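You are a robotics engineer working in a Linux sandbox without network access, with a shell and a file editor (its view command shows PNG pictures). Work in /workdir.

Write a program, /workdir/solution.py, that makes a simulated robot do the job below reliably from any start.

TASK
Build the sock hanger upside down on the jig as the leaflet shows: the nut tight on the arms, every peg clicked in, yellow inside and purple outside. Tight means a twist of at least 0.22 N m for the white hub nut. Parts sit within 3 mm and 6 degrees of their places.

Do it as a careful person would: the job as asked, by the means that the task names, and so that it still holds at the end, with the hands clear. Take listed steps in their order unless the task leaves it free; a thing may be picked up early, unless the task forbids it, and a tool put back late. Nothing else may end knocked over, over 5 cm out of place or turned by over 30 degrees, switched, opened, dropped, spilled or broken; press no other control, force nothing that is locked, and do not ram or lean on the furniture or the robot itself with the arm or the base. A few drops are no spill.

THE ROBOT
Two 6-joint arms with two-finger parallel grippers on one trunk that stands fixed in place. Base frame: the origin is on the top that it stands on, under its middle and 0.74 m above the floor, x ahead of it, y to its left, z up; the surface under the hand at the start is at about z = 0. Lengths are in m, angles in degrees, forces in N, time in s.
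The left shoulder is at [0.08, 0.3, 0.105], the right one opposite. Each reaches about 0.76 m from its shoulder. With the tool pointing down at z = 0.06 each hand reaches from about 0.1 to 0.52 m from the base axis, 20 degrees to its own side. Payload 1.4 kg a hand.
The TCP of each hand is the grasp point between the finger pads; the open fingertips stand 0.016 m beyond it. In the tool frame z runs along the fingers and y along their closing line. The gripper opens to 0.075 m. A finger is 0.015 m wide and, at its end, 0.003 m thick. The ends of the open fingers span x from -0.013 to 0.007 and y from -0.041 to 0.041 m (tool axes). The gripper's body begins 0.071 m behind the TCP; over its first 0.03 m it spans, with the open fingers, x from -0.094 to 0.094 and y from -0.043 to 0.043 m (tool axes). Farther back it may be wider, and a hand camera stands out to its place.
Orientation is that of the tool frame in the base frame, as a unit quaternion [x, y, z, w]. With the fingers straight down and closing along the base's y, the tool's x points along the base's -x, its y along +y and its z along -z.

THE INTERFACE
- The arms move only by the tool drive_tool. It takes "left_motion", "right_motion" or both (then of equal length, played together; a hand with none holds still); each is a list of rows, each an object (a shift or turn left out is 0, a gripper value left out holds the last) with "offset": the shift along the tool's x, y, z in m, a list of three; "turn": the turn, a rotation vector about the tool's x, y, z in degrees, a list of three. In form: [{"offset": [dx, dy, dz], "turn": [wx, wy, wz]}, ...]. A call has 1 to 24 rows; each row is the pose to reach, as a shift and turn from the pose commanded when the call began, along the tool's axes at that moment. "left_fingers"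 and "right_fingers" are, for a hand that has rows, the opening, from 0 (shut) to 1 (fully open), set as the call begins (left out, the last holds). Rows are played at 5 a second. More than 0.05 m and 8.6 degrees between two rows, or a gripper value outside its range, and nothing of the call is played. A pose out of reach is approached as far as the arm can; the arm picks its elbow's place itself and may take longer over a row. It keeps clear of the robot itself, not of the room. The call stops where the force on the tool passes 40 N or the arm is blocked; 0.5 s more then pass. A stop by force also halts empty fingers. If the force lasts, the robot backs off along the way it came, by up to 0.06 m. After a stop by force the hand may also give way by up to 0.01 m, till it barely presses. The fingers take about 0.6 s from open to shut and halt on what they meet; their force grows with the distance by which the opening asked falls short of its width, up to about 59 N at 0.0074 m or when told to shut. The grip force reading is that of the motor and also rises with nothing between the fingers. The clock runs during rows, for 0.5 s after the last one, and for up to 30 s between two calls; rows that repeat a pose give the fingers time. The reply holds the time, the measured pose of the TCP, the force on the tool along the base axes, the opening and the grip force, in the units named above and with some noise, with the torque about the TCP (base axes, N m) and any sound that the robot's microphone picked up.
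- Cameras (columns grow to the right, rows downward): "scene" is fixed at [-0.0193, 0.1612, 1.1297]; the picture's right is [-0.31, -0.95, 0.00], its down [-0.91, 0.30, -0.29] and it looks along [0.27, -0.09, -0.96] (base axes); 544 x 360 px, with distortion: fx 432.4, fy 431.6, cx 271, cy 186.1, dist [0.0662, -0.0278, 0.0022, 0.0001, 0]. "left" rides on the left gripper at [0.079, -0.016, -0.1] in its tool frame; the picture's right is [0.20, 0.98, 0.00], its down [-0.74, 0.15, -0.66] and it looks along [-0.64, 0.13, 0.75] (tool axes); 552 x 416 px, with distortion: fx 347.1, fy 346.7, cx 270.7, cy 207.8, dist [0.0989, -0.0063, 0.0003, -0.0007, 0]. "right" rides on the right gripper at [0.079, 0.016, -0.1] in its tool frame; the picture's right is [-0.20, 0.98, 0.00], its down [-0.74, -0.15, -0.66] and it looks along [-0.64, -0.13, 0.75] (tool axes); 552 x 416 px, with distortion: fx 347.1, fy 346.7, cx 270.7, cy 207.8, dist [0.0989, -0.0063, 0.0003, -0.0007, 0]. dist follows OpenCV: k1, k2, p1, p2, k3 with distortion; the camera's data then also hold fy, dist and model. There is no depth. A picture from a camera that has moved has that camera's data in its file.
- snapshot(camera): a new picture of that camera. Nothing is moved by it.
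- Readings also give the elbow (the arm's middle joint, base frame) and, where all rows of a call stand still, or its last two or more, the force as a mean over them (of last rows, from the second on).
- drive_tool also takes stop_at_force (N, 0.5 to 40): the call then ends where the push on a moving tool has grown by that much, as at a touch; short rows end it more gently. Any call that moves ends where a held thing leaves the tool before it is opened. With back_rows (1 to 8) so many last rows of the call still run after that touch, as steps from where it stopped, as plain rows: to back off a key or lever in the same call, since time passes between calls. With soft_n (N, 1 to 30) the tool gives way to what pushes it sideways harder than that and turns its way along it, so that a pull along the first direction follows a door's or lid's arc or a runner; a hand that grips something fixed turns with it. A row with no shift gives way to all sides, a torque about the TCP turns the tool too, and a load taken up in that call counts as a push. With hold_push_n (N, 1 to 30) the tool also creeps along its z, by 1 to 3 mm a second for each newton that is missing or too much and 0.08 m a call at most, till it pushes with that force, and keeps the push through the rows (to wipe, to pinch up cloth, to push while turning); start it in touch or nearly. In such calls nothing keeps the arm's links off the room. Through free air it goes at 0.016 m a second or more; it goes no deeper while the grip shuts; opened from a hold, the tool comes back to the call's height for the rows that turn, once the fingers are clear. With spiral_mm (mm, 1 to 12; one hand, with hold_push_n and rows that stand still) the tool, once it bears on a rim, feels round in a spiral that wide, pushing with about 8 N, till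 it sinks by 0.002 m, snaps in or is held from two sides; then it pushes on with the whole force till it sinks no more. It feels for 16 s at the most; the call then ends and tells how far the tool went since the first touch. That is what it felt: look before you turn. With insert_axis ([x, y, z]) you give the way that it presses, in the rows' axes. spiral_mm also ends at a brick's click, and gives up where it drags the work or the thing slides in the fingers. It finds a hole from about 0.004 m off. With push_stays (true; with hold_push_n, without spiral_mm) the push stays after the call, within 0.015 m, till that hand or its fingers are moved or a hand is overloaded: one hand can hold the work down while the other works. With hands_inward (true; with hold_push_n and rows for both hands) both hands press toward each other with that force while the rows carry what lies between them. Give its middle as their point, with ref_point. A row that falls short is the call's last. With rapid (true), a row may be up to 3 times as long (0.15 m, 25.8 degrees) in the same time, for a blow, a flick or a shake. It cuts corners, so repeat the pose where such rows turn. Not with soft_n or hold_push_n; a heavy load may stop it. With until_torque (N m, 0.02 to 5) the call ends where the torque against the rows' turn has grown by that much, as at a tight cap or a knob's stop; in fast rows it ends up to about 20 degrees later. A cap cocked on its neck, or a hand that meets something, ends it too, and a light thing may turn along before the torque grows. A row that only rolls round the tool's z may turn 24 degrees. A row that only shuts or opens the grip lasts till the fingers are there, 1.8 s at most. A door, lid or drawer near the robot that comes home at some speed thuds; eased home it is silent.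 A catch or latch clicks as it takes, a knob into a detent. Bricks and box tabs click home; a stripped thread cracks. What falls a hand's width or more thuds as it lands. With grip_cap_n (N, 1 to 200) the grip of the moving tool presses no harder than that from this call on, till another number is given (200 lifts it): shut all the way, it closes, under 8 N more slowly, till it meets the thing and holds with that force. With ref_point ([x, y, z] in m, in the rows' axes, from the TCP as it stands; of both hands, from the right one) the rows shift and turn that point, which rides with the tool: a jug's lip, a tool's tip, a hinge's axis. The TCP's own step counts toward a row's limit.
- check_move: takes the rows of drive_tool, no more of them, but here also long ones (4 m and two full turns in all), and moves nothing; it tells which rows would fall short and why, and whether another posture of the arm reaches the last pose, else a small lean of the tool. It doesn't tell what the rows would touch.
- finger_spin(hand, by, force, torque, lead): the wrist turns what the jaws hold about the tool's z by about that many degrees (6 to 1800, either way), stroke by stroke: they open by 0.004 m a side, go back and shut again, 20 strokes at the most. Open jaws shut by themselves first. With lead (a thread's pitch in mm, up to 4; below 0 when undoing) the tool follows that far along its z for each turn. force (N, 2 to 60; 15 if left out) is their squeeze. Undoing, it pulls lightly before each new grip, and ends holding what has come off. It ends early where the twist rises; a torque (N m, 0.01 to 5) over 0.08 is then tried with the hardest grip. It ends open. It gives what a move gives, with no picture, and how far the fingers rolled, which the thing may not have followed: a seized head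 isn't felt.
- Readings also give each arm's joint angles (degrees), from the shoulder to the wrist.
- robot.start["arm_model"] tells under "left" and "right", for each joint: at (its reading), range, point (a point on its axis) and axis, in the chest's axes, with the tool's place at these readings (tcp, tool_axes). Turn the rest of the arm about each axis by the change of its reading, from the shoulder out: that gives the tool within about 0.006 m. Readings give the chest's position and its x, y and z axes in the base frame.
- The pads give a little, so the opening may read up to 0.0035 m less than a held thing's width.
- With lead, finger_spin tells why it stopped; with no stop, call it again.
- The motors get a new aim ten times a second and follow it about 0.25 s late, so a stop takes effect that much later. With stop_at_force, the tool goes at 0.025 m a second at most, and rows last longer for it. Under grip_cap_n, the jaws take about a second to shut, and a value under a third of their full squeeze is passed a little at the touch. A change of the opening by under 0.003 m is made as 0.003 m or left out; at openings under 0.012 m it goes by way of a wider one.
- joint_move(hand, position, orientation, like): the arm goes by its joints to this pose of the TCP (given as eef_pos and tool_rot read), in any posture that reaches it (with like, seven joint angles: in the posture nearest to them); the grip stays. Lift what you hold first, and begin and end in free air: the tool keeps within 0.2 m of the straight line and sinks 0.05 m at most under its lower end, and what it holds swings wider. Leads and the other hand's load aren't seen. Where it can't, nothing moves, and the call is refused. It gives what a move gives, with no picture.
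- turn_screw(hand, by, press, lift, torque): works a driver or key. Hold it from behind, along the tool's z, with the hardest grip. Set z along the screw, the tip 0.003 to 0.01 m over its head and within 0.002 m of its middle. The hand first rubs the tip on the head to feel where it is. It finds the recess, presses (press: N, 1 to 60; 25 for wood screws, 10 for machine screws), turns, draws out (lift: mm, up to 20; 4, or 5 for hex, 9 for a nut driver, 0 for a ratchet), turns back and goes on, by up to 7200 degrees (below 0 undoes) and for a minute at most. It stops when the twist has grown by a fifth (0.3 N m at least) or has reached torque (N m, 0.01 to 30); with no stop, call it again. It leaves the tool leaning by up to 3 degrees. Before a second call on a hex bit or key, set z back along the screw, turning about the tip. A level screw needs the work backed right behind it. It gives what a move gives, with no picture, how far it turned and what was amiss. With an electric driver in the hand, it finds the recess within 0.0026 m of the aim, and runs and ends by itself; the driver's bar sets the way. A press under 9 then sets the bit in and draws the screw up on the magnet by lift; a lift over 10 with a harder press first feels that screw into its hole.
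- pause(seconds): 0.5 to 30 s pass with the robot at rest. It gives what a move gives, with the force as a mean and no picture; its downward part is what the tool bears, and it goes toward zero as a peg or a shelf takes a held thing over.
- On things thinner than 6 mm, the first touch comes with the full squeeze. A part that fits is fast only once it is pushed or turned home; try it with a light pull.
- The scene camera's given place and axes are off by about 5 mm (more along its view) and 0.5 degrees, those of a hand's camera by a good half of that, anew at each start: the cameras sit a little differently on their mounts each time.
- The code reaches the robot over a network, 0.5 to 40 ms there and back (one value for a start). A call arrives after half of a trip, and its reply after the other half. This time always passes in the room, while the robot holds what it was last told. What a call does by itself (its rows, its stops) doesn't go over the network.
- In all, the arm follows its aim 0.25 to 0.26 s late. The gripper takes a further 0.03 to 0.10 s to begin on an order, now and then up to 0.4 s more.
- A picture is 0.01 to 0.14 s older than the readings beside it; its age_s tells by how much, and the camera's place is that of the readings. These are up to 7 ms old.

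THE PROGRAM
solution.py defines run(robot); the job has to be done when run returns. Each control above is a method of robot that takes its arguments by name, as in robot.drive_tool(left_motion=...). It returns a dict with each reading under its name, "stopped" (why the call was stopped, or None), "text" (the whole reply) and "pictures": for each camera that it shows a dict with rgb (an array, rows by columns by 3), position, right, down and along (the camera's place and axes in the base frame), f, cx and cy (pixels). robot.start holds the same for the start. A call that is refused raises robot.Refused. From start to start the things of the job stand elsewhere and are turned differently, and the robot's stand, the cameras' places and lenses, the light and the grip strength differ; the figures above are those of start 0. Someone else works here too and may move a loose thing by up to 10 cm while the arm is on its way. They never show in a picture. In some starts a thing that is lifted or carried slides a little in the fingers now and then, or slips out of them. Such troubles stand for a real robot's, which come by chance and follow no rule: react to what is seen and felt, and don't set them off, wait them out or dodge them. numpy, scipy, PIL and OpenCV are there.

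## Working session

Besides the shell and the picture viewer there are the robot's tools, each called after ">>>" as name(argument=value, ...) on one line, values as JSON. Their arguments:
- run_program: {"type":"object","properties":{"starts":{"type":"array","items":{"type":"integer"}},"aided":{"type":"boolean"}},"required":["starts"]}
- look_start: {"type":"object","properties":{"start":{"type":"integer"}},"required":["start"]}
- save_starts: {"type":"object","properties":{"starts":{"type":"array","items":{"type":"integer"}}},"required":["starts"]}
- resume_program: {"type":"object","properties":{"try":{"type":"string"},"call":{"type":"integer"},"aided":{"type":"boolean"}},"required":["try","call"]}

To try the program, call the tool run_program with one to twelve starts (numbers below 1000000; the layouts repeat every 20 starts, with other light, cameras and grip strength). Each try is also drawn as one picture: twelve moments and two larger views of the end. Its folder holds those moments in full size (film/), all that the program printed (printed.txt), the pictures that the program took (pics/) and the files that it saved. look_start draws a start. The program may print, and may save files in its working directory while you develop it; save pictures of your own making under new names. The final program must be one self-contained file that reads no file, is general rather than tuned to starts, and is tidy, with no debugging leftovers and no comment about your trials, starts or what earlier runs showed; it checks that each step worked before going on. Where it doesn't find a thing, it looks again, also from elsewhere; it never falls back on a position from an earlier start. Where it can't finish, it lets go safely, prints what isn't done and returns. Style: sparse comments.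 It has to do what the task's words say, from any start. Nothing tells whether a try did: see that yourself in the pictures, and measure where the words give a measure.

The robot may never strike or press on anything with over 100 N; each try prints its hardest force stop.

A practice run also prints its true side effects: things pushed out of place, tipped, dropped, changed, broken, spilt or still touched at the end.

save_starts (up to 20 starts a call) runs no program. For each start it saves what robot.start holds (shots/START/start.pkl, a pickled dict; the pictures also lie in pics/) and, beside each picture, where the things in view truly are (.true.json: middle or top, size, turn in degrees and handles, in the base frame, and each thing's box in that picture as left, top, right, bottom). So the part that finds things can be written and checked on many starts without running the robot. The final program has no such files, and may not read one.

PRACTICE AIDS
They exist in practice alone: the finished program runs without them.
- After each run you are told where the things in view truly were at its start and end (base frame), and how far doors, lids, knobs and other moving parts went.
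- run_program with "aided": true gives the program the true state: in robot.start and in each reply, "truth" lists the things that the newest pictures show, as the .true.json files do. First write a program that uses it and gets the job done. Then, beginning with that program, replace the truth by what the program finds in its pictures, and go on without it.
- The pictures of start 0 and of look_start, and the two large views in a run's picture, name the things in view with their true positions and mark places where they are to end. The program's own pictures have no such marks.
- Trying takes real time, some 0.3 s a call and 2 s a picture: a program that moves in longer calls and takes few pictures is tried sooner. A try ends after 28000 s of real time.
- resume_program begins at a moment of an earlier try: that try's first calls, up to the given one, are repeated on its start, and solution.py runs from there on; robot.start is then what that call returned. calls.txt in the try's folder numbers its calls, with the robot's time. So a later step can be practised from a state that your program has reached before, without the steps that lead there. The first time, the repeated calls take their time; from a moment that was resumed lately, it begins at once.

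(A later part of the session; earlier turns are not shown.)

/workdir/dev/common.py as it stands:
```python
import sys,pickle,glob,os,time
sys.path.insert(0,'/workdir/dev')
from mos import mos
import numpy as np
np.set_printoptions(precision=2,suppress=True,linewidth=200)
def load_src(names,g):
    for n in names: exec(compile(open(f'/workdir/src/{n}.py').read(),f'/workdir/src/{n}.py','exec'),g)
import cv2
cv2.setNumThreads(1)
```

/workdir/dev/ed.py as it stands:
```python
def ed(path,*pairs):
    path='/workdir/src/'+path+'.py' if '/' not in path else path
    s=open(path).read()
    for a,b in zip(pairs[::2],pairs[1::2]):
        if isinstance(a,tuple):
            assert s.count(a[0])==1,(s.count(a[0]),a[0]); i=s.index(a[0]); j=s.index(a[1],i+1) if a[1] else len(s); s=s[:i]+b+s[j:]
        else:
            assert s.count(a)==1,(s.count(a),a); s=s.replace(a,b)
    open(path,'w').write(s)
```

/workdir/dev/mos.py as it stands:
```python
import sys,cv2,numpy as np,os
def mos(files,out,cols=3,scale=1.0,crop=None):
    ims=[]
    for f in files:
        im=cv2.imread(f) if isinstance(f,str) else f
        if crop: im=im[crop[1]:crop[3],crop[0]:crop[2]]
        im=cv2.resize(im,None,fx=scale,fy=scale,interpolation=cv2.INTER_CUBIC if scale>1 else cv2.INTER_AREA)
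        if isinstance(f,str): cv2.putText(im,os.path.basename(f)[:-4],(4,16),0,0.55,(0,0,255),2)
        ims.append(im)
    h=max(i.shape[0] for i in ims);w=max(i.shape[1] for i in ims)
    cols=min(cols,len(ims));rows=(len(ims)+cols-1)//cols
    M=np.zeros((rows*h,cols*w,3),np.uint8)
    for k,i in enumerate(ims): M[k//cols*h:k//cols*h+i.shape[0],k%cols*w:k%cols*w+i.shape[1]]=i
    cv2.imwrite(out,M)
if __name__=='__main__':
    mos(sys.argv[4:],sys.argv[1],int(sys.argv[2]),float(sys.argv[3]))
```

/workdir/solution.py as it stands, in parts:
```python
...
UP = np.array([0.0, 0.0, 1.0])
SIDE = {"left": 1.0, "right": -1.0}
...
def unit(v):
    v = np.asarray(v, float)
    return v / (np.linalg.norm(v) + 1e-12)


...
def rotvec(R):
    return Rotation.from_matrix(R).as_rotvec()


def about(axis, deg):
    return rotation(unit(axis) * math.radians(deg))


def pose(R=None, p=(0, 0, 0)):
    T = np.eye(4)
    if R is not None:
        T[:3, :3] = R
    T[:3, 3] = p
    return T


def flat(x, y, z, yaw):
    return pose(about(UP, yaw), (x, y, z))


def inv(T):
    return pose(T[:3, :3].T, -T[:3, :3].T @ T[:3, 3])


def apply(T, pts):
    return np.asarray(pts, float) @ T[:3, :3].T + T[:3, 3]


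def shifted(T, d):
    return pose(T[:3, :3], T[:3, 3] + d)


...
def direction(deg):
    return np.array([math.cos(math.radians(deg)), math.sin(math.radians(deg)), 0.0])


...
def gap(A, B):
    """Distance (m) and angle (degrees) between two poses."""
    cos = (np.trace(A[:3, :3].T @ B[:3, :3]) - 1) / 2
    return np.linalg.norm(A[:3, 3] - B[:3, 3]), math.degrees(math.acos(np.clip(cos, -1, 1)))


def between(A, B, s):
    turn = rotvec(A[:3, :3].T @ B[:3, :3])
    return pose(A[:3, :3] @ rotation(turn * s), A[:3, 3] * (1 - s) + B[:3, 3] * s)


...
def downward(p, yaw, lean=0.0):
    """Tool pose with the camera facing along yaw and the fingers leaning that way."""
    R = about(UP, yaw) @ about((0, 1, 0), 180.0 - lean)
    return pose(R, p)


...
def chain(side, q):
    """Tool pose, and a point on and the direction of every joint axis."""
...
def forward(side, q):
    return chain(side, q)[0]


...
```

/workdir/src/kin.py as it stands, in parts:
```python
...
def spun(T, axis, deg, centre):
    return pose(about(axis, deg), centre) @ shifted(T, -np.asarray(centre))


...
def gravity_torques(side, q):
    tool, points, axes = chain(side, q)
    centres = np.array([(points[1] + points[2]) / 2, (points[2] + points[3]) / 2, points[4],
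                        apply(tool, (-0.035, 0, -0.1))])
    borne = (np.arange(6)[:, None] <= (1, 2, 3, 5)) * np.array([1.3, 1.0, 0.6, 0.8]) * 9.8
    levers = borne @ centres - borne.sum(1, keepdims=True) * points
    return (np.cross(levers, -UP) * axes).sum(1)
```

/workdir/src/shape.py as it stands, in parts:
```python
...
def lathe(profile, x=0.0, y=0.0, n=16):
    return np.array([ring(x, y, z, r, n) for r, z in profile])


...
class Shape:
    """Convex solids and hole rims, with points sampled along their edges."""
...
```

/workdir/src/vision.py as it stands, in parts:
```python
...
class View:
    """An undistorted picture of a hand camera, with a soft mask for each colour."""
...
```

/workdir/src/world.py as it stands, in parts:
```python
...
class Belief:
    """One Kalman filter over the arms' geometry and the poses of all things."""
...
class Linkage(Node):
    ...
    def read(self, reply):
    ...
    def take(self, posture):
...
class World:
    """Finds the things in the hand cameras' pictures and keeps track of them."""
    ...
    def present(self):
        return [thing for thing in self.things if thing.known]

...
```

View /workdir/v/a.png

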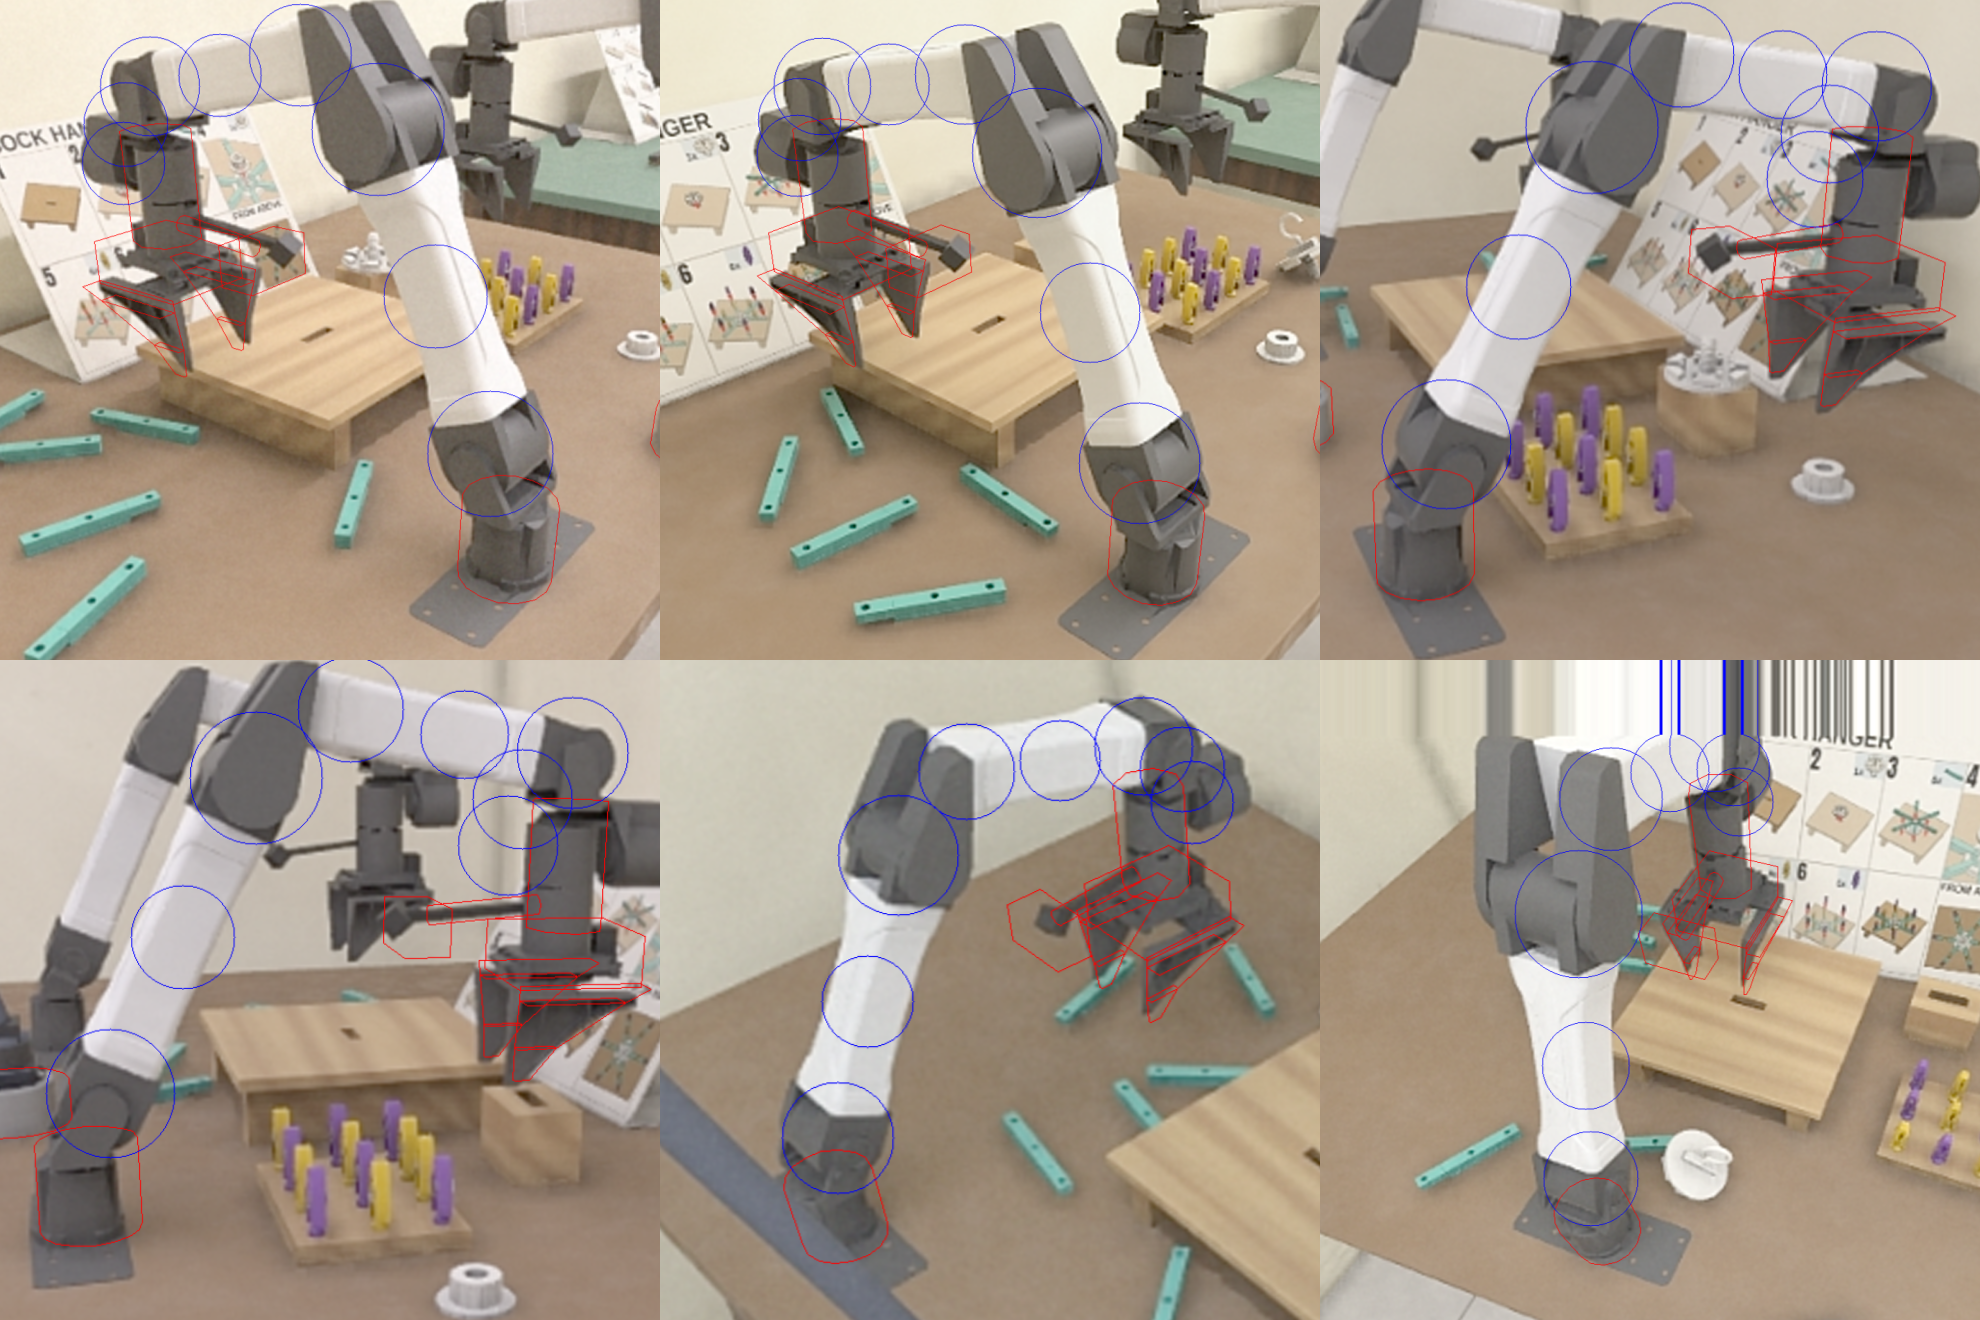

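```bash
cd /workdir && cat > src/motion.py <<'E'


# ------------------------------------------------------------------ motion

STAND = Shape([lathe([(58, 0), (58, 50), (45, 130)], n=10), box(-120, 30, -30, 30, 0, 700),
               *(lathe([(42, 0), (42, 75)], 60, y, 10) for y in (-300, 300)),
               *(box(20, 90, y - 100, y + 100, 0, 3) for y in (-300, 300))], step=3)
WALL = Shape([box(0, 900, -1500, 1500, 0, 1500)], step=500)
LINK_RADII = np.array([54, 44, 42, 42, 44, 55, 45, 38, 38, 46, 42]) / 1000
LEVERS = np.radians([0.5, 0.45, 0.4, 0.28, 0.2, 0.14])
FRICTION_LAG = np.array([0.15, 0.15, 0.22, 0.16, 0.16, 0.22])


class Setback(Exception):
    """A step did not work out."""


@functools.lru_cache(maxsize=None)
def hand_shape(side, opening_mm):
    y = -16 * SIDE[side]
    fingers = [(solid + (0, opening_mm / 2, 0)) * (1, s, 1)
               for solid in FINGER_SOLIDS for s in (1, -1)]
    return Shape([*fingers, box(-99, 8, -47, 47, -103, -59), box(62, 99, y - 19, y + 19, -123, -84),
                  lathe([(35, -205), (35, -103)], x=-44, n=8),
                  box(-10, 62, y - 14, y + 14, -126, -97)], step=1.0)


class Room:
    """All that one arm has to keep clear of, as it is known just now."""

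    def __init__(self, hand, skip=()):
        self.hand, world, other = hand, hand.world, hand.other
        items = [(thing.kind.shape, thing.pose, 0.005 * (thing is world.leaflet))
                 for thing in world.present() if thing not in (*skip, hand.load)]
        items += [(STAND, np.eye(4), 0.0), (other.shape(), other.pose, 0.06)]
        if world.leaflet.known:
            axes = world.axes()
            back = apply(inv(axes) @ world.leaflet.pose, LEAFLET.shape.corners)[:, 0].max()
            items.append((WALL, axes @ flat(back, 0, 0, 0), 0.0))
        self.items = [(shape, inv(T), apply(T, shape.probes), extra) for shape, T, extra in items]
        self.centres = np.array([apply(T, shape.centre) for shape, T, _ in items])
        self.radii = np.array([shape.radius + extra for shape, _, extra in items])
        self.other_links = other.links(other.posture.joints)[1]

    def clearance(self, shape, T, cap=0.02):
        back, probes = inv(T), apply(T, shape.probes)
        least = min(cap, probes[:, 2].min())
        bounds = shape.distance(apply(back, self.centres)) - self.radii
        for k in np.flatnonzero(bounds < cap):
            obstacle, into, points, extra = self.items[k]
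            least = min(least, obstacle.clearance(apply(into, probes), cap + extra) - extra,
                        shape.clearance(apply(back, points), cap + extra) - extra)
        return least

    def link_clearance(self, links, tool, shape):
        apart = np.linalg.norm(links[:, None] - self.other_links, axis=2) - LINK_RADII
        least = min((apart.min(1) - LINK_RADII).min() - 0.06,
                    (shape.distance(apply(inv(tool), self.other_links)) - LINK_RADII).min() - 0.03,
                    (np.linalg.norm(apply(inv(tool), links[:4, None]) - shape.probes, axis=2).min(1)
                     - LINK_RADII[:4]).min() - 0.003)
        moving, radii = links[2:], LINK_RADII[2:]
        bounds = np.linalg.norm(moving[:, None] - self.centres, axis=2) - self.radii
        for k in np.flatnonzero(bounds.min(0) < 0.07):
            obstacle, into, _, extra = self.items[k]
            least = min(least, (obstacle.distance(apply(into, moving)) - radii).min() - extra)
        return least

    def pose_clearance(self, T, opening=None, loaded=True):
        q, room = self.hand.solve(T)
        return self.arm_clearance(q, opening, loaded, T) if room > 1 else -1.0

    def arm_clearance(self, q, opening=None, loaded=True, T=None):
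        shape, load = self.hand.shape(opening), self.hand.load
        tool, links = self.hand.links(q)
        tool = tool if T is None else T
        least = self.clearance(shape, tool)
        if load and loaded:
            least = min(least, self.clearance(load.kind.shape, tool @ load.local))
        return least if least < -0.005 else min(least, self.link_clearance(links, tool, shape))

    def route(self, start, goal, opening=None):
        """Waypoints in joint space, from a roadmap whose edges are checked as they are needed."""
        ends = np.array([start, goal])
        tight = np.array([self.arm_clearance(q, opening) for q in ends]) - 0.001

        def free(q):
            away = np.linalg.norm((q - ends) * LEVERS, axis=1)
            needed = min(0.012, (tight + 0.2 * (away - 0.03).clip(0)).min())
            return self.arm_clearance(q, opening) >= needed

        def passable(a, b):
            count = math.ceil(np.linalg.norm((b - a) * LEVERS) / 0.012) + 1
            order = np.argsort(np.arange(1, count + 1) * 0.618034 % 1) + 0.5
            return all(free(a + (b - a) * k / count) for k in order)

        if passable(start, goal):
            return [goal]
        nodes = np.array([*ends, *(q for end in ends for q in self._detours(end) if free(q))])
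        lengths = np.linalg.norm((nodes[:, None] - nodes) * LEVERS, axis=2) + 0.05
        checked = set()
        for _ in range(600):
            cost, before = dijkstra(lengths, indices=1, return_predecessors=True)
            if np.isinf(cost[0]):
                break
            path = [0]
            while path[-1] != 1:
                path.append(before[path[-1]])
            for a, b in zip(path, path[1:]):
                if (a, b) not in checked and not passable(nodes[a], nodes[b]):
                    lengths[a, b] = lengths[b, a] = 0
                    break
                checked.add((a, b))
            else:
                return list(nodes[path[1:]])
        raise Setback("no clear way")

    def _detours(self, q):
        hand, rng = self.hand, self.hand.world.rng
        tool = hand.links(q)[0]
        out = direction(-SIDE[hand.side] * q[0])
        poses = [shifted(tool, d * way) for d in (0.02, 0.05, 0.1) for way in (UP, -tool[:3, 2])]
        for _ in range(40):
            size = rng.uniform(0.2, 1)
            leant = spun(tool, np.cross(out, UP), size * rng.uniform(-10, 45), tool[:3, 3])
            poses.append(shifted(leant, size * (0.17 * UP + rng.normal(0, 0.04, 3))))
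        joints, room = hand.solve(np.array(poses))
        tucked = [(q[0], *arm, 90, roll) for arm in ((-10, 100, 65), (5, 80, 60), (0, 75, 40))
                  for roll in (q[5], 0)]
        return [*joints[room > 2][:24], *np.array(tucked)]


class Hand(Linkage):
    """Drives one arm to true poses."""

    def __init__(self, robot, world, side):
        super().__init__(world.belief, side)
        self.robot, self.world, self.other, self.load = robot, world, None, None
        self.reply, self.command, self.exact = robot.start, None, True
        self.read(robot.start)
        self.command = self.posture.joints

    def shape(self, opening=None):
        opening = self.posture.opening if opening is None else opening
        return hand_shape(self.side, math.ceil(opening * 500) * 2)

    def solve(self, T):
        return inverse(self.side, inv(self.base) @ T, self.bias)

    def joints_for(self, T):
        q, room = self.solve(T)
        if room < 0:
            raise Setback("out of reach")
        return q + self.bias - self.bias_at(q)

    def links(self, q):
        """The tool's pose, and the centres of spheres that cover the arm."""
        tool, (_, shoulder, elbow, nod, wrist, _), axes = chain(self.side, q + self.bias)
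        crook = elbow + 0.06 * about(axes[2], -76.2) @ unit(nod - elbow)
        centres = [*np.linspace(shoulder, elbow, 6), *np.linspace(crook, nod, 4),
                   wrist - 0.062 * axes[4]]
        return self.base @ tool, apply(self.base, centres)

    def call(self, control, **arguments):
        try:
            self.reply = getattr(self.robot, control)(**arguments)
        except self.robot.Refused as refusal:
            raise Setback(str(refusal)) from refusal
        self.read(self.reply)
        return self.reply

    def play(self, path, opening=None, **options):
        """Play joint positions as rows; the reason if that was cut short."""
        if opening is not None:
            options[f"{self.side}_fingers"] = float(np.clip(opening / 0.075, 0, 1))
        for first in range(0, len(path), 24):
            back = inv(forward(self.side, self.command))
            moves = [back @ forward(self.side, q) for q in path[first:first + 24]]
            options[f"{self.side}_motion"] = [
                {"offset": move[:3, 3].tolist(), "turn": np.degrees(rotvec(move[:3, :3])).tolist()}
                for move in moves]
            reply = self.call("drive_tool", **options)
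            self.command = path[first:first + 24][-1]
            trouble = reply["stopped"] or next((key for key in reply if "reach" in key), None)
            note("play", self, trouble)  # DEV
            if trouble or "hold_push_n" in options:
                self.command, self.exact = self.posture.joints, False
                return trouble
        return None

    def rows(self, start, goal):
        for count in itertools.count(1):
            path = np.linspace(start, goal, count + 1)
            poses = [forward(self.side, q) for q in path]
            if (np.array(list(map(gap, poses, poses[1:]))) < (0.035, 7.5)).all():
                return list(path[1:])

    def resync(self):
        """Make the commanded pose known again after the robot has set it by itself."""
        T = forward(self.side, self.command)
        with contextlib.suppress(Setback):
            self.call("joint_move", hand=self.side, position=T[:3, 3].tolist(),
                      orientation=Rotation.from_matrix(T[:3, :3]).as_quat().tolist(),
                      like=list(self.reply[f"{self.side}_joint angles"]))
            self.exact = True

    def travel(self, goal, opening=None):
        """Go to a pose or to joint angles by a way that touches nothing."""
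        goal = self.joints_for(goal) if np.ndim(goal) == 2 else np.array(goal, float)
        widest = max(opening or 0, self.posture.opening)
        path = [self.command]
        for q in Room(self).route(self.posture.joints, goal, widest):
            path += [*self.rows(path[-1], q), q]
        trouble = self.play(path[1:], opening)
        if trouble:
            raise Setback(trouble)
        if not self.exact:
            self.resync()

    def slide(self, T, pace=0.01, opening=None, **options):
        """Go straight to a nearby pose, leading each joint by the lag that friction causes."""
        distance, turn = gap(self.pose, T)
        count = math.ceil(max(distance / pace, turn / 5, 0.1))
        return self.trace([between(self.pose, T, (k + 1) / count) for k in range(count)],
                          opening, **options)

    def trace(self, poses, opening=None, **options):
        last, path = self.posture.joints, [self.command]
        lead = np.clip((self.command - last) / FRICTION_LAG, -1, 1)
        for q in map(self.joints_for, poses):
            lead, last = np.clip(lead + (q - last) / 0.05, -1, 1), q
            path += self.rows(path[-1], q + lead * FRICTION_LAG)
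        return self.play(path[1:] + path[-1:], opening, **options)

    def set_fingers(self, opening, **options):
        self.play([self.command] * 3, opening, **options)
        return self.posture.opening

    def picture(self):
        return View(self.robot.snapshot(camera=self.side)["pictures"][self.side], self)
E
cd dev && python3 - <<'E'
from ed import ed
ed('kin',"import functools","import contextlib\nimport functools","from scipy.spatial","from scipy.optimize import linear_sum_assignment\nfrom scipy.sparse.csgraph import dijkstra\nfrom scipy.spatial",
"def inverse(side, T):","def inverse(side, T, bias=0.0):","    q[..., 4] += 90\n","    q += np.subtract((0, 0, 0, 0, 90, 0), bias)\n")
ed('world',
("        slack = np.zeros(6)\n","    def take("),
'''        slack = self.slack_at(q) if self.posture else np.zeros(6)
        self.take(Posture(q, slack, reply[f"{self.side}_gripper_width"]))

    def slack_at(self, q):
        return np.clip(self.posture.slack - (q - self.posture.joints) / 0.17, -1, 1)

    def drift_kept(self, q):
        return np.exp(-abs(q - self.posture.joints) / 3)

    def bias_at(self, q):
        causes = np.ones(6), gravity_torques(self.side, q), self.slack_at(q), self.drift_kept(q)
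        return (self.errors * causes).sum(0)

''',"kept = np.exp(-abs(posture.joints - self.posture.joints) / 3)","kept = self.drift_kept(posture.joints)",
"    def own_jacobian(self):\n        J = np.tile",'''    @property
    def base(self):
        return self.parent.pose @ pose(None, self.recentring @ self.errors[0])

    def own_jacobian(self):\n        J = np.tile''',
"        self.belief = belief\n        self.jig","        self.belief, self.rng = belief, np.random.default_rng(0)\n        self.jig",
("        axes = self.jig.pose @ flat(0, 0, 0, 90)","        poses = np.array([axes"),"        axes = self.axes()\n",
"    def support(self, point):",'''    def axes(self):
        """The jig's place, with x across the slot and away from the robot."""
        axes = self.jig.pose @ flat(0, 0, 0, 90)
        return axes @ flat(0, 0, 0, 0 if axes[:2, 0] @ (axes[:2, 3] + (0.3, 0)) > 0 else 180)

    def support(self, point):''')
E
cat > /workdir/dev/rec.py <<'E'


# ---- DEV recorder
import pickle, time, sys, traceback, zlib
np.set_printoptions(precision=2, suppress=True, linewidth=200)
LOG = []; TXT = []; DEV = {}
def say(*a):
    TXT.append(f"[{len(LOG)-1}] " + ' '.join(str(x) if not isinstance(x, float) else f'{x:.4g}' for x in a))
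def note(kind, *a):
    if kind == 'fit':
        v, t, fit, share, doubt, x = a
        DEV.setdefault('fits', []).append(f"{str(t)[:3]}{'*' if t is getattr(v.hand,'load',0) else ''} {fit.score*100:.0f} s{share*100:.0f} r{doubt:.0f} x{x:.0f}")
    elif kind == 'play':
        h, trouble = a; r = h.reply; s = h.side
        LOG[-1]['cmd'] = h.command; LOG[-1]['q'] = h.posture.joints
        extra = {k: v for k, v in r.items() if not k.startswith(('left_', 'right_', 'chest')) and k not in ('clock', 'text', 'pictures', 'stopped', 'truth')}
        say('  ', s[0], r['clock'], 'tcp', h.pose[:3, 3] * 1e3, 'lag', (forward(s, h.command)[:3, 3] - r[s + '_eef_pos']) * 1e3, 'F', r.get(s + '_mean force', r[s + '_ft_force']), 'M', r[s + '_moment'], 'w', r[s + '_gripper_width'], r[s + '_grip_force'], trouble or '', extra or '')
    elif kind == 'look':
        v = a[0]; w = v.hand.world; b = inv(v.camera)
        LOG[-1]['state'] = dict(cam=v.camera, tool=v.hand.pose, opening=v.posture.opening, things={k: t.pose for k, t in enumerate(w.things) if t.known})
        f = DEV.pop('fits', []); pg = [x for x in f if x[:4] in ('yel ', 'pur ')]; ok = [x for x in pg if int(x.split()[1]) > 60 and int(x.split('x')[-1]) < 20]
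        say('  look', '|'.join(x for x in f if x not in ok)[-420:], f'+{len(ok)}pegs')
    elif kind == 'found':
        say('  found', a[1], a[1].centre)
    else:
        say(kind, *a)
class Rec:
    def __init__(s, robot):
        s.robot = robot; s.start = robot.start; s.Refused = robot.Refused
        LOG.append(dict(call='start', r=s.pack(robot.start)))
    def pack(s, r):
        r = dict(r); r['pictures'] = {k: dict(p, rgb=cv2.imencode('.png', p['rgb'])[1]) for k, p in (r.get('pictures') or {}).items()}
        return r
    def __getattr__(s, name):
        def f(**kw):
            try: r = getattr(s.robot, name)(**kw)
            except s.Refused as e:
                LOG.append(dict(call=name, kw=kw, refused=str(e))); say('REFUSED', e); raise
            LOG.append(dict(call=name, kw=kw, r=s.pack(r)))
            if len(LOG) % 20 == 0: open('trace.txt', 'w').write('\n'.join(TXT) + '\n')
            return r
        return f
_run = run
def run(robot):
    t0 = time.process_time()
    try: _run(Rec(robot))
    except BaseException: traceback.print_exc(file=sys.stdout)
    print('cpu', round(time.process_time() - t0))
    pickle.dump(LOG, open('log.pkl', 'wb')); open('trace.txt', 'w').write('\n'.join(TXT) + '\n')
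E
cat > /workdir/dev/x5.py <<'E'


def run(robot):
    w=World(Belief()); H=[Hand(robot,w,s) for s in SIDE]; H[0].other,H[1].other=H[1],H[0]
    rng=np.random.default_rng(1); global FRICTION_LAG; base=FRICTION_LAG.copy()
    h=H[1]; h.resync(); T0=downward((0.40,-0.36,0.15),0,10); h.travel(T0,0.01)
    for k in (0,1,.5):
        FRICTION_LAG=base*k+1e-6
        for i in range(8):
            T=shifted(T0,rng.normal(0,.006,3)); E=[]
            for n in range(4):
                h.slide(T,0.004); E.append((h.pose[:3,3]-T[:3,3])*1e3)
            say('ff',k,*E)
    for j in range(6):
        q0=h.command.copy()
        for d in list(np.arange(0,1,.05))+list(np.arange(1,-.01,-.05)):
            q=q0.copy(); q[j]+=d; h.play([q]); LOG[-1]['j']=j
E
cd /workdir; cat src/{kin,shape,models,vision,world,motion}.py dev/x5.py dev/rec.py > solution.py; python3 -c "import solution"
```

```text
(no output)
```

>>> run_program(starts=[10,12], aided=true)

```text
start 10: the program ran to its end; ended at 280 s after 344 calls; force stops 0; side effects: none; picture: runs/009_start10/film.png
truly, at the start (base frame, m): hanger hub middle [0.615, -0.246, 0.041], turned -144.0 degrees; hanger arm middle [0.437, 0.386, 0.008], turned 135.0 degrees; hanger arm middle [0.213, 0.179, 0.008], turned -14.0 degrees; hanger arm middle [0.551, 0.343, 0.008], turned -121.0 degrees; hanger arm middle [0.292, 0.331, 0.008], turned -163.0 degrees; hanger arm middle [0.352, 0.486, 0.008], turned 104.0 degrees; hanger arm middle [0.584, 0.536, 0.008], turned 52.0 degrees; white hub nut middle [0.155, -0.12, 0.011], turned -22.0 degrees; yellow hanger peg middle [0.277, -0.09, 0.037], turned -90.0 degrees; yellow hanger peg middle [0.325, -0.14, 0.037], turned -90.0 degrees; yellow hanger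 peg middle [0.277, -0.19, 0.037], turned -90.0 degrees; yellow hanger peg middle [0.325, -0.24, 0.037], turned -90.0 degrees; yellow hanger peg middle [0.373, -0.14, 0.037], turned -90.0 degrees; yellow hanger peg middle [0.373, -0.19, 0.037], turned -90.0 degrees; purple hanger peg middle [0.277, -0.14, 0.037], turned -90.0 degrees; purple hanger peg middle [0.277, -0.24, 0.037], turned -90.0 degrees
truly, at the end (base frame, m): hanger hub middle [0.615, -0.246, 0.041], turned -144.0 degrees; hanger arm middle [0.437, 0.386, 0.008], turned 135.0 degrees; hanger arm middle [0.213, 0.179, 0.008], turned -14.0 degrees; hanger arm middle [0.551, 0.343, 0.008], turned -121.0 degrees; hanger arm middle [0.292, 0.331, 0.008], turned -163.0 degrees; hanger arm middle [0.352, 0.486, 0.008], turned 104.0 degrees; hanger arm middle [0.584, 0.536, 0.008], turned 52.0 degrees; white hub nut middle [0.155, -0.12, 0.011], turned -22.0 degrees; yellow hanger peg middle [0.277, -0.09, 0.037], turned -90.0 degrees; yellow hanger peg middle [0.325, -0.14, 0.037], turned -90.0 degrees; yellow hanger peg middle [0.277, -0.19, 0.037], turned -90.0 degrees; yellow hanger peg middle [0.325, -0.24, 0.037], turned -90.0 degrees; yellow hanger peg middle [0.373, -0.14, 0.037], turned -90.0 degrees; yellow hanger peg middle [0.373, -0.19, 0.037], turned -90.0 degrees; purple hanger peg middle [0.277, -0.14, 0.037], turned -90.0 degrees; purple hanger peg middle [0.277, -0.24, 0.037], turned -90.0 degrees
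cpu 1

start 12: the program ran to its end; ended at 276 s after 344 calls; force stops 0; side effects: none; picture: runs/009_start12/film.png
truly, at the start (base frame, m): hanger hub middle [0.163, 0.217, 0.041], turned -79.0 degrees; hanger arm middle [0.182, 0.289, 0.008], turned 113.0 degrees; hanger arm middle [0.578, 0.472, 0.008], turned -79.0 degrees; hanger arm middle [0.448, 0.496, 0.008], turned -80.0 degrees; hanger arm middle [0.087, 0.494, 0.008], turned -30.0 degrees; hanger arm middle [0.51, 0.521, 0.008], turned -95.0 degrees; white hub nut middle [0.515, -0.148, 0.011], turned 139.0 degrees; yellow hanger peg middle [0.277, 0.01, 0.037], turned -90.0 degrees; yellow hanger peg middle [0.325, -0.04, 0.037], turned -90.0 degrees; yellow hanger peg middle [0.277, -0.09, 0.037], turned -90.0 degrees; yellow hanger peg middle [0.325, -0.14, 0.037], turned -90.0 degrees; yellow hanger peg middle [0.373, -0.04, 0.037], turned -90.0 degrees; yellow hanger peg middle [0.373, -0.09, 0.037], turned -90.0 degrees; purple hanger peg middle [0.277, -0.04, 0.037], turned -90.0 degrees; purple hanger peg middle [0.277, -0.14, 0.037], turned -90.0 degrees; purple hanger peg middle [0.325, 0.01, 0.037], turned -90.0 degrees
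truly, at the end (base frame, m): hanger hub middle [0.163, 0.217, 0.041], turned -79.0 degrees; hanger arm middle [0.182, 0.289, 0.008], turned 113.0 degrees; hanger arm middle [0.578, 0.472, 0.008], turned -79.0 degrees; hanger arm middle [0.448, 0.496, 0.008], turned -80.0 degrees; hanger arm middle [0.087, 0.494, 0.008], turned -30.0 degrees; hanger arm middle [0.51, 0.521, 0.008], turned -95.0 degrees; white hub nut middle [0.515, -0.148, 0.011], turned 139.0 degrees; yellow hanger peg middle [0.277, 0.01, 0.037], turned -90.0 degrees; yellow hanger peg middle [0.325, -0.04, 0.037], turned -90.0 degrees; yellow hanger peg middle [0.277, -0.09, 0.037], turned -90.0 degrees; yellow hanger peg middle [0.325, -0.14, 0.037], turned -90.0 degrees; yellow hanger peg middle [0.373, -0.04, 0.037], turned -90.0 degrees; yellow hanger peg middle [0.373, -0.09, 0.037], turned -90.0 degrees; purple hanger peg middle [0.277, -0.04, 0.037], turned -90.0 degrees; purple hanger peg middle [0.277, -0.14, 0.037], turned -90.0 degrees; purple hanger peg middle [0.325, 0.01, 0.037], turned -90.0 degrees
cpu 1
```

```bash
cd /workdir; cat > dev/k2.py <<'E'
from common import *
import re
im=np.full((700,1800,3),255,np.uint8)
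for row,st in enumerate((10,12)):
    for k in ('0','1','0.5'):
        E=np.array([[[float(x) for x in m.split()] for m in re.findall(r'\[([^\]]*)\]',l)[1:]] for l in open(f'runs/009_start{st}/trace.txt') if f' ff {k} ' in l])
        print(st,k,*np.sqrt((E**2).mean(0)))
    L=pickle.load(open(f'runs/009_start{st}/log.pkl','rb'))
    for j in range(6):
        e=[x for x in L if x.get('j')==j]; c=np.array([x['cmd'] for x in e]); q=np.array([x['q'] for x in e])
        for y,col in [(q[:,i]-q[0,i],(200,200,200)) for i in range(6) if i!=j]+[(c[:,j]-c[0,j],(255,0,0)),(q[:,j]-c[0,j],(0,0,255))]:
            cv2.polylines(im,[np.int32(np.c_[j*300+np.arange(len(y))*7,row*350+260-y*200])],False,col,1)
cv2.imwrite('v/a.png',im)
E
python3 dev/k2.py; sed -n 1,14p runs/009_start10/trace.txt
```

```text
10 0 [0.73 0.65 1.16] [0.68 0.58 1.24] [0.69 0.6  1.26] [0.68 0.58 1.26]
10 1 [0.41 0.57 1.04] [0.27 0.44 0.97] [0.45 0.37 1.21] [0.38 0.34 1.06]
10 0.5 [0.69 0.46 1.07] [0.56 0.27 1.06] [0.58 0.26 1.04] [0.56 0.26 0.94]
12 0 [0.59 0.84 1.01] [0.58 0.81 1.08] [0.55 0.81 1.06] [0.55 0.79 1.07]
12 1 [0.63 0.48 1.09] [0.59 0.26 0.57] [0.54 0.23 1.07] [0.37 0.21 0.7 ]
12 0.5 [0.8  0.9  1.21] [0.57 0.76 1.19] [0.46 0.74 1.16] [0.46 0.75 1.18]
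[2]    r 2.1 tcp [ 400.04 -359.95  149.03] lag [-0.01 -0.07  0.96] F [0.5, -0.1, 0.7] M [-0.01, 0.02, -0.05] w 0.0095 0  {"right joints allow a turn about the tool's z of": [130.0, -110.0]}
[3]    r 3.2 tcp [ 401.65 -355.79  151.13] lag [0.45 0.74 0.84] F [-1.0, -0.4, -0.7] M [0.0, 0.0, 0.0] w 0.0095 0.1  {"right joints allow a turn about the tool's z of": [130.0, -110.0]}
[4]    r 4.2 tcp [ 401.65 -355.7   151.22] lag [0.45 0.64 0.74] F [-1.01, -0.15, -1.02] M [-0.03, 0.04, 0.03] w 0.0095 0.1  {"right joints allow a turn about the tool's z of": [130.0, -110.0]}
[5]    r 5.1 tcp [ 401.74 -355.7   151.23] lag [0.35 0.64 0.74] F [-1.43, -0.11, -0.74] M [-0.05, -0.04, 0.06] w 0.0095 0  {"right joints allow a turn about the tool's z of": [130.0, -110.0]}
[6]    r 6 tcp [ 401.74 -355.7   151.23] lag [0.35 0.64 0.74] F [-1.16, -0.14, -0.94] M [0.02, -0.01, 0.01] w 0.0095 0  {"right joints allow a turn about the tool's z of": [130.0, -110.0]}
[6] ff 0 [-0.43 -0.72 -0.85] [-0.42 -0.63 -0.76] [-0.34 -0.63 -0.76] [-0.34 -0.63 -0.76]
[7]    r 7.3 tcp [ 392.6  -354.68  151.05] lag [-0.36  0.25  1.6 ] F [2.2, -0.8, 1.6] M [0.01, 0.01, -0.01] w 0.0095 0  {"right joints allow a turn about the tool's z of": [130.0, -110.0]}
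[8]    r 8.3 tcp [ 392.59 -354.62  151.05] lag [-0.4  -0.08  1.6 ] F [2.1, -0.3, 0.1] M [0.0, 0.02, 0.0] w 0.0095 0.1  {"right joints allow a turn about the tool's z of": [130.0, -110.0]}
[9]    r 9.2 tcp [ 392.59 -354.62  151.05] lag [-0.4  -0.06  1.6 ] F [1.96, -0.33, 0.85] M [-0.03, 0.01, -0.04] w 0.0095 0.1  {"right joints allow a turn about the tool's z of": [130.0, -110.0]}
[10]    r 10.1 tcp [ 392.51 -354.62  151.05] lag [-0.3  -0.06  1.6 ] F [1.78, -0.21, 0.8] M [0.0, 0.0, 0.03] w 0.0095 0  {"right joints allow a turn about the tool's z of": [130.0, -110.0]}
[10] ff 0 [ 0.42 -0.11 -1.63] [ 0.41 -0.06 -1.63] [ 0.41 -0.06 -1.63] [ 0.33 -0.05 -1.63]
[11]    r 11.2 tcp [ 396.24 -355.94  153.11] lag [ 0.49 -0.67 -0.97] F [-1.1, 0.4, -0.6] M [-0.04, 0.02, 0.02] w 0.0095 0.1  {"right joints allow a turn about the tool's z of": [130.0, -110.0]}
[12]    r 12.2 tcp [ 396.24 -355.94  153.2 ] lag [ 0.49 -0.67 -1.07] F [-1.36, 0.55, -0.62] M [-0.07, -0.01, 0.01] w 0.0095 0  {"right joints allow a turn about the tool's z of": [130.0, -110.0]}
[13]    r 13.1 tcp [ 396.24 -355.94  153.2 ] lag [ 0.49 -0.67 -1.07] F [-1.54, 0.31, -0.79] M [-0.03, 0.02, -0.02] w 0.0095 0.1  {"right joints allow a turn about the tool's z of": [130.0, -110.0]}
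```

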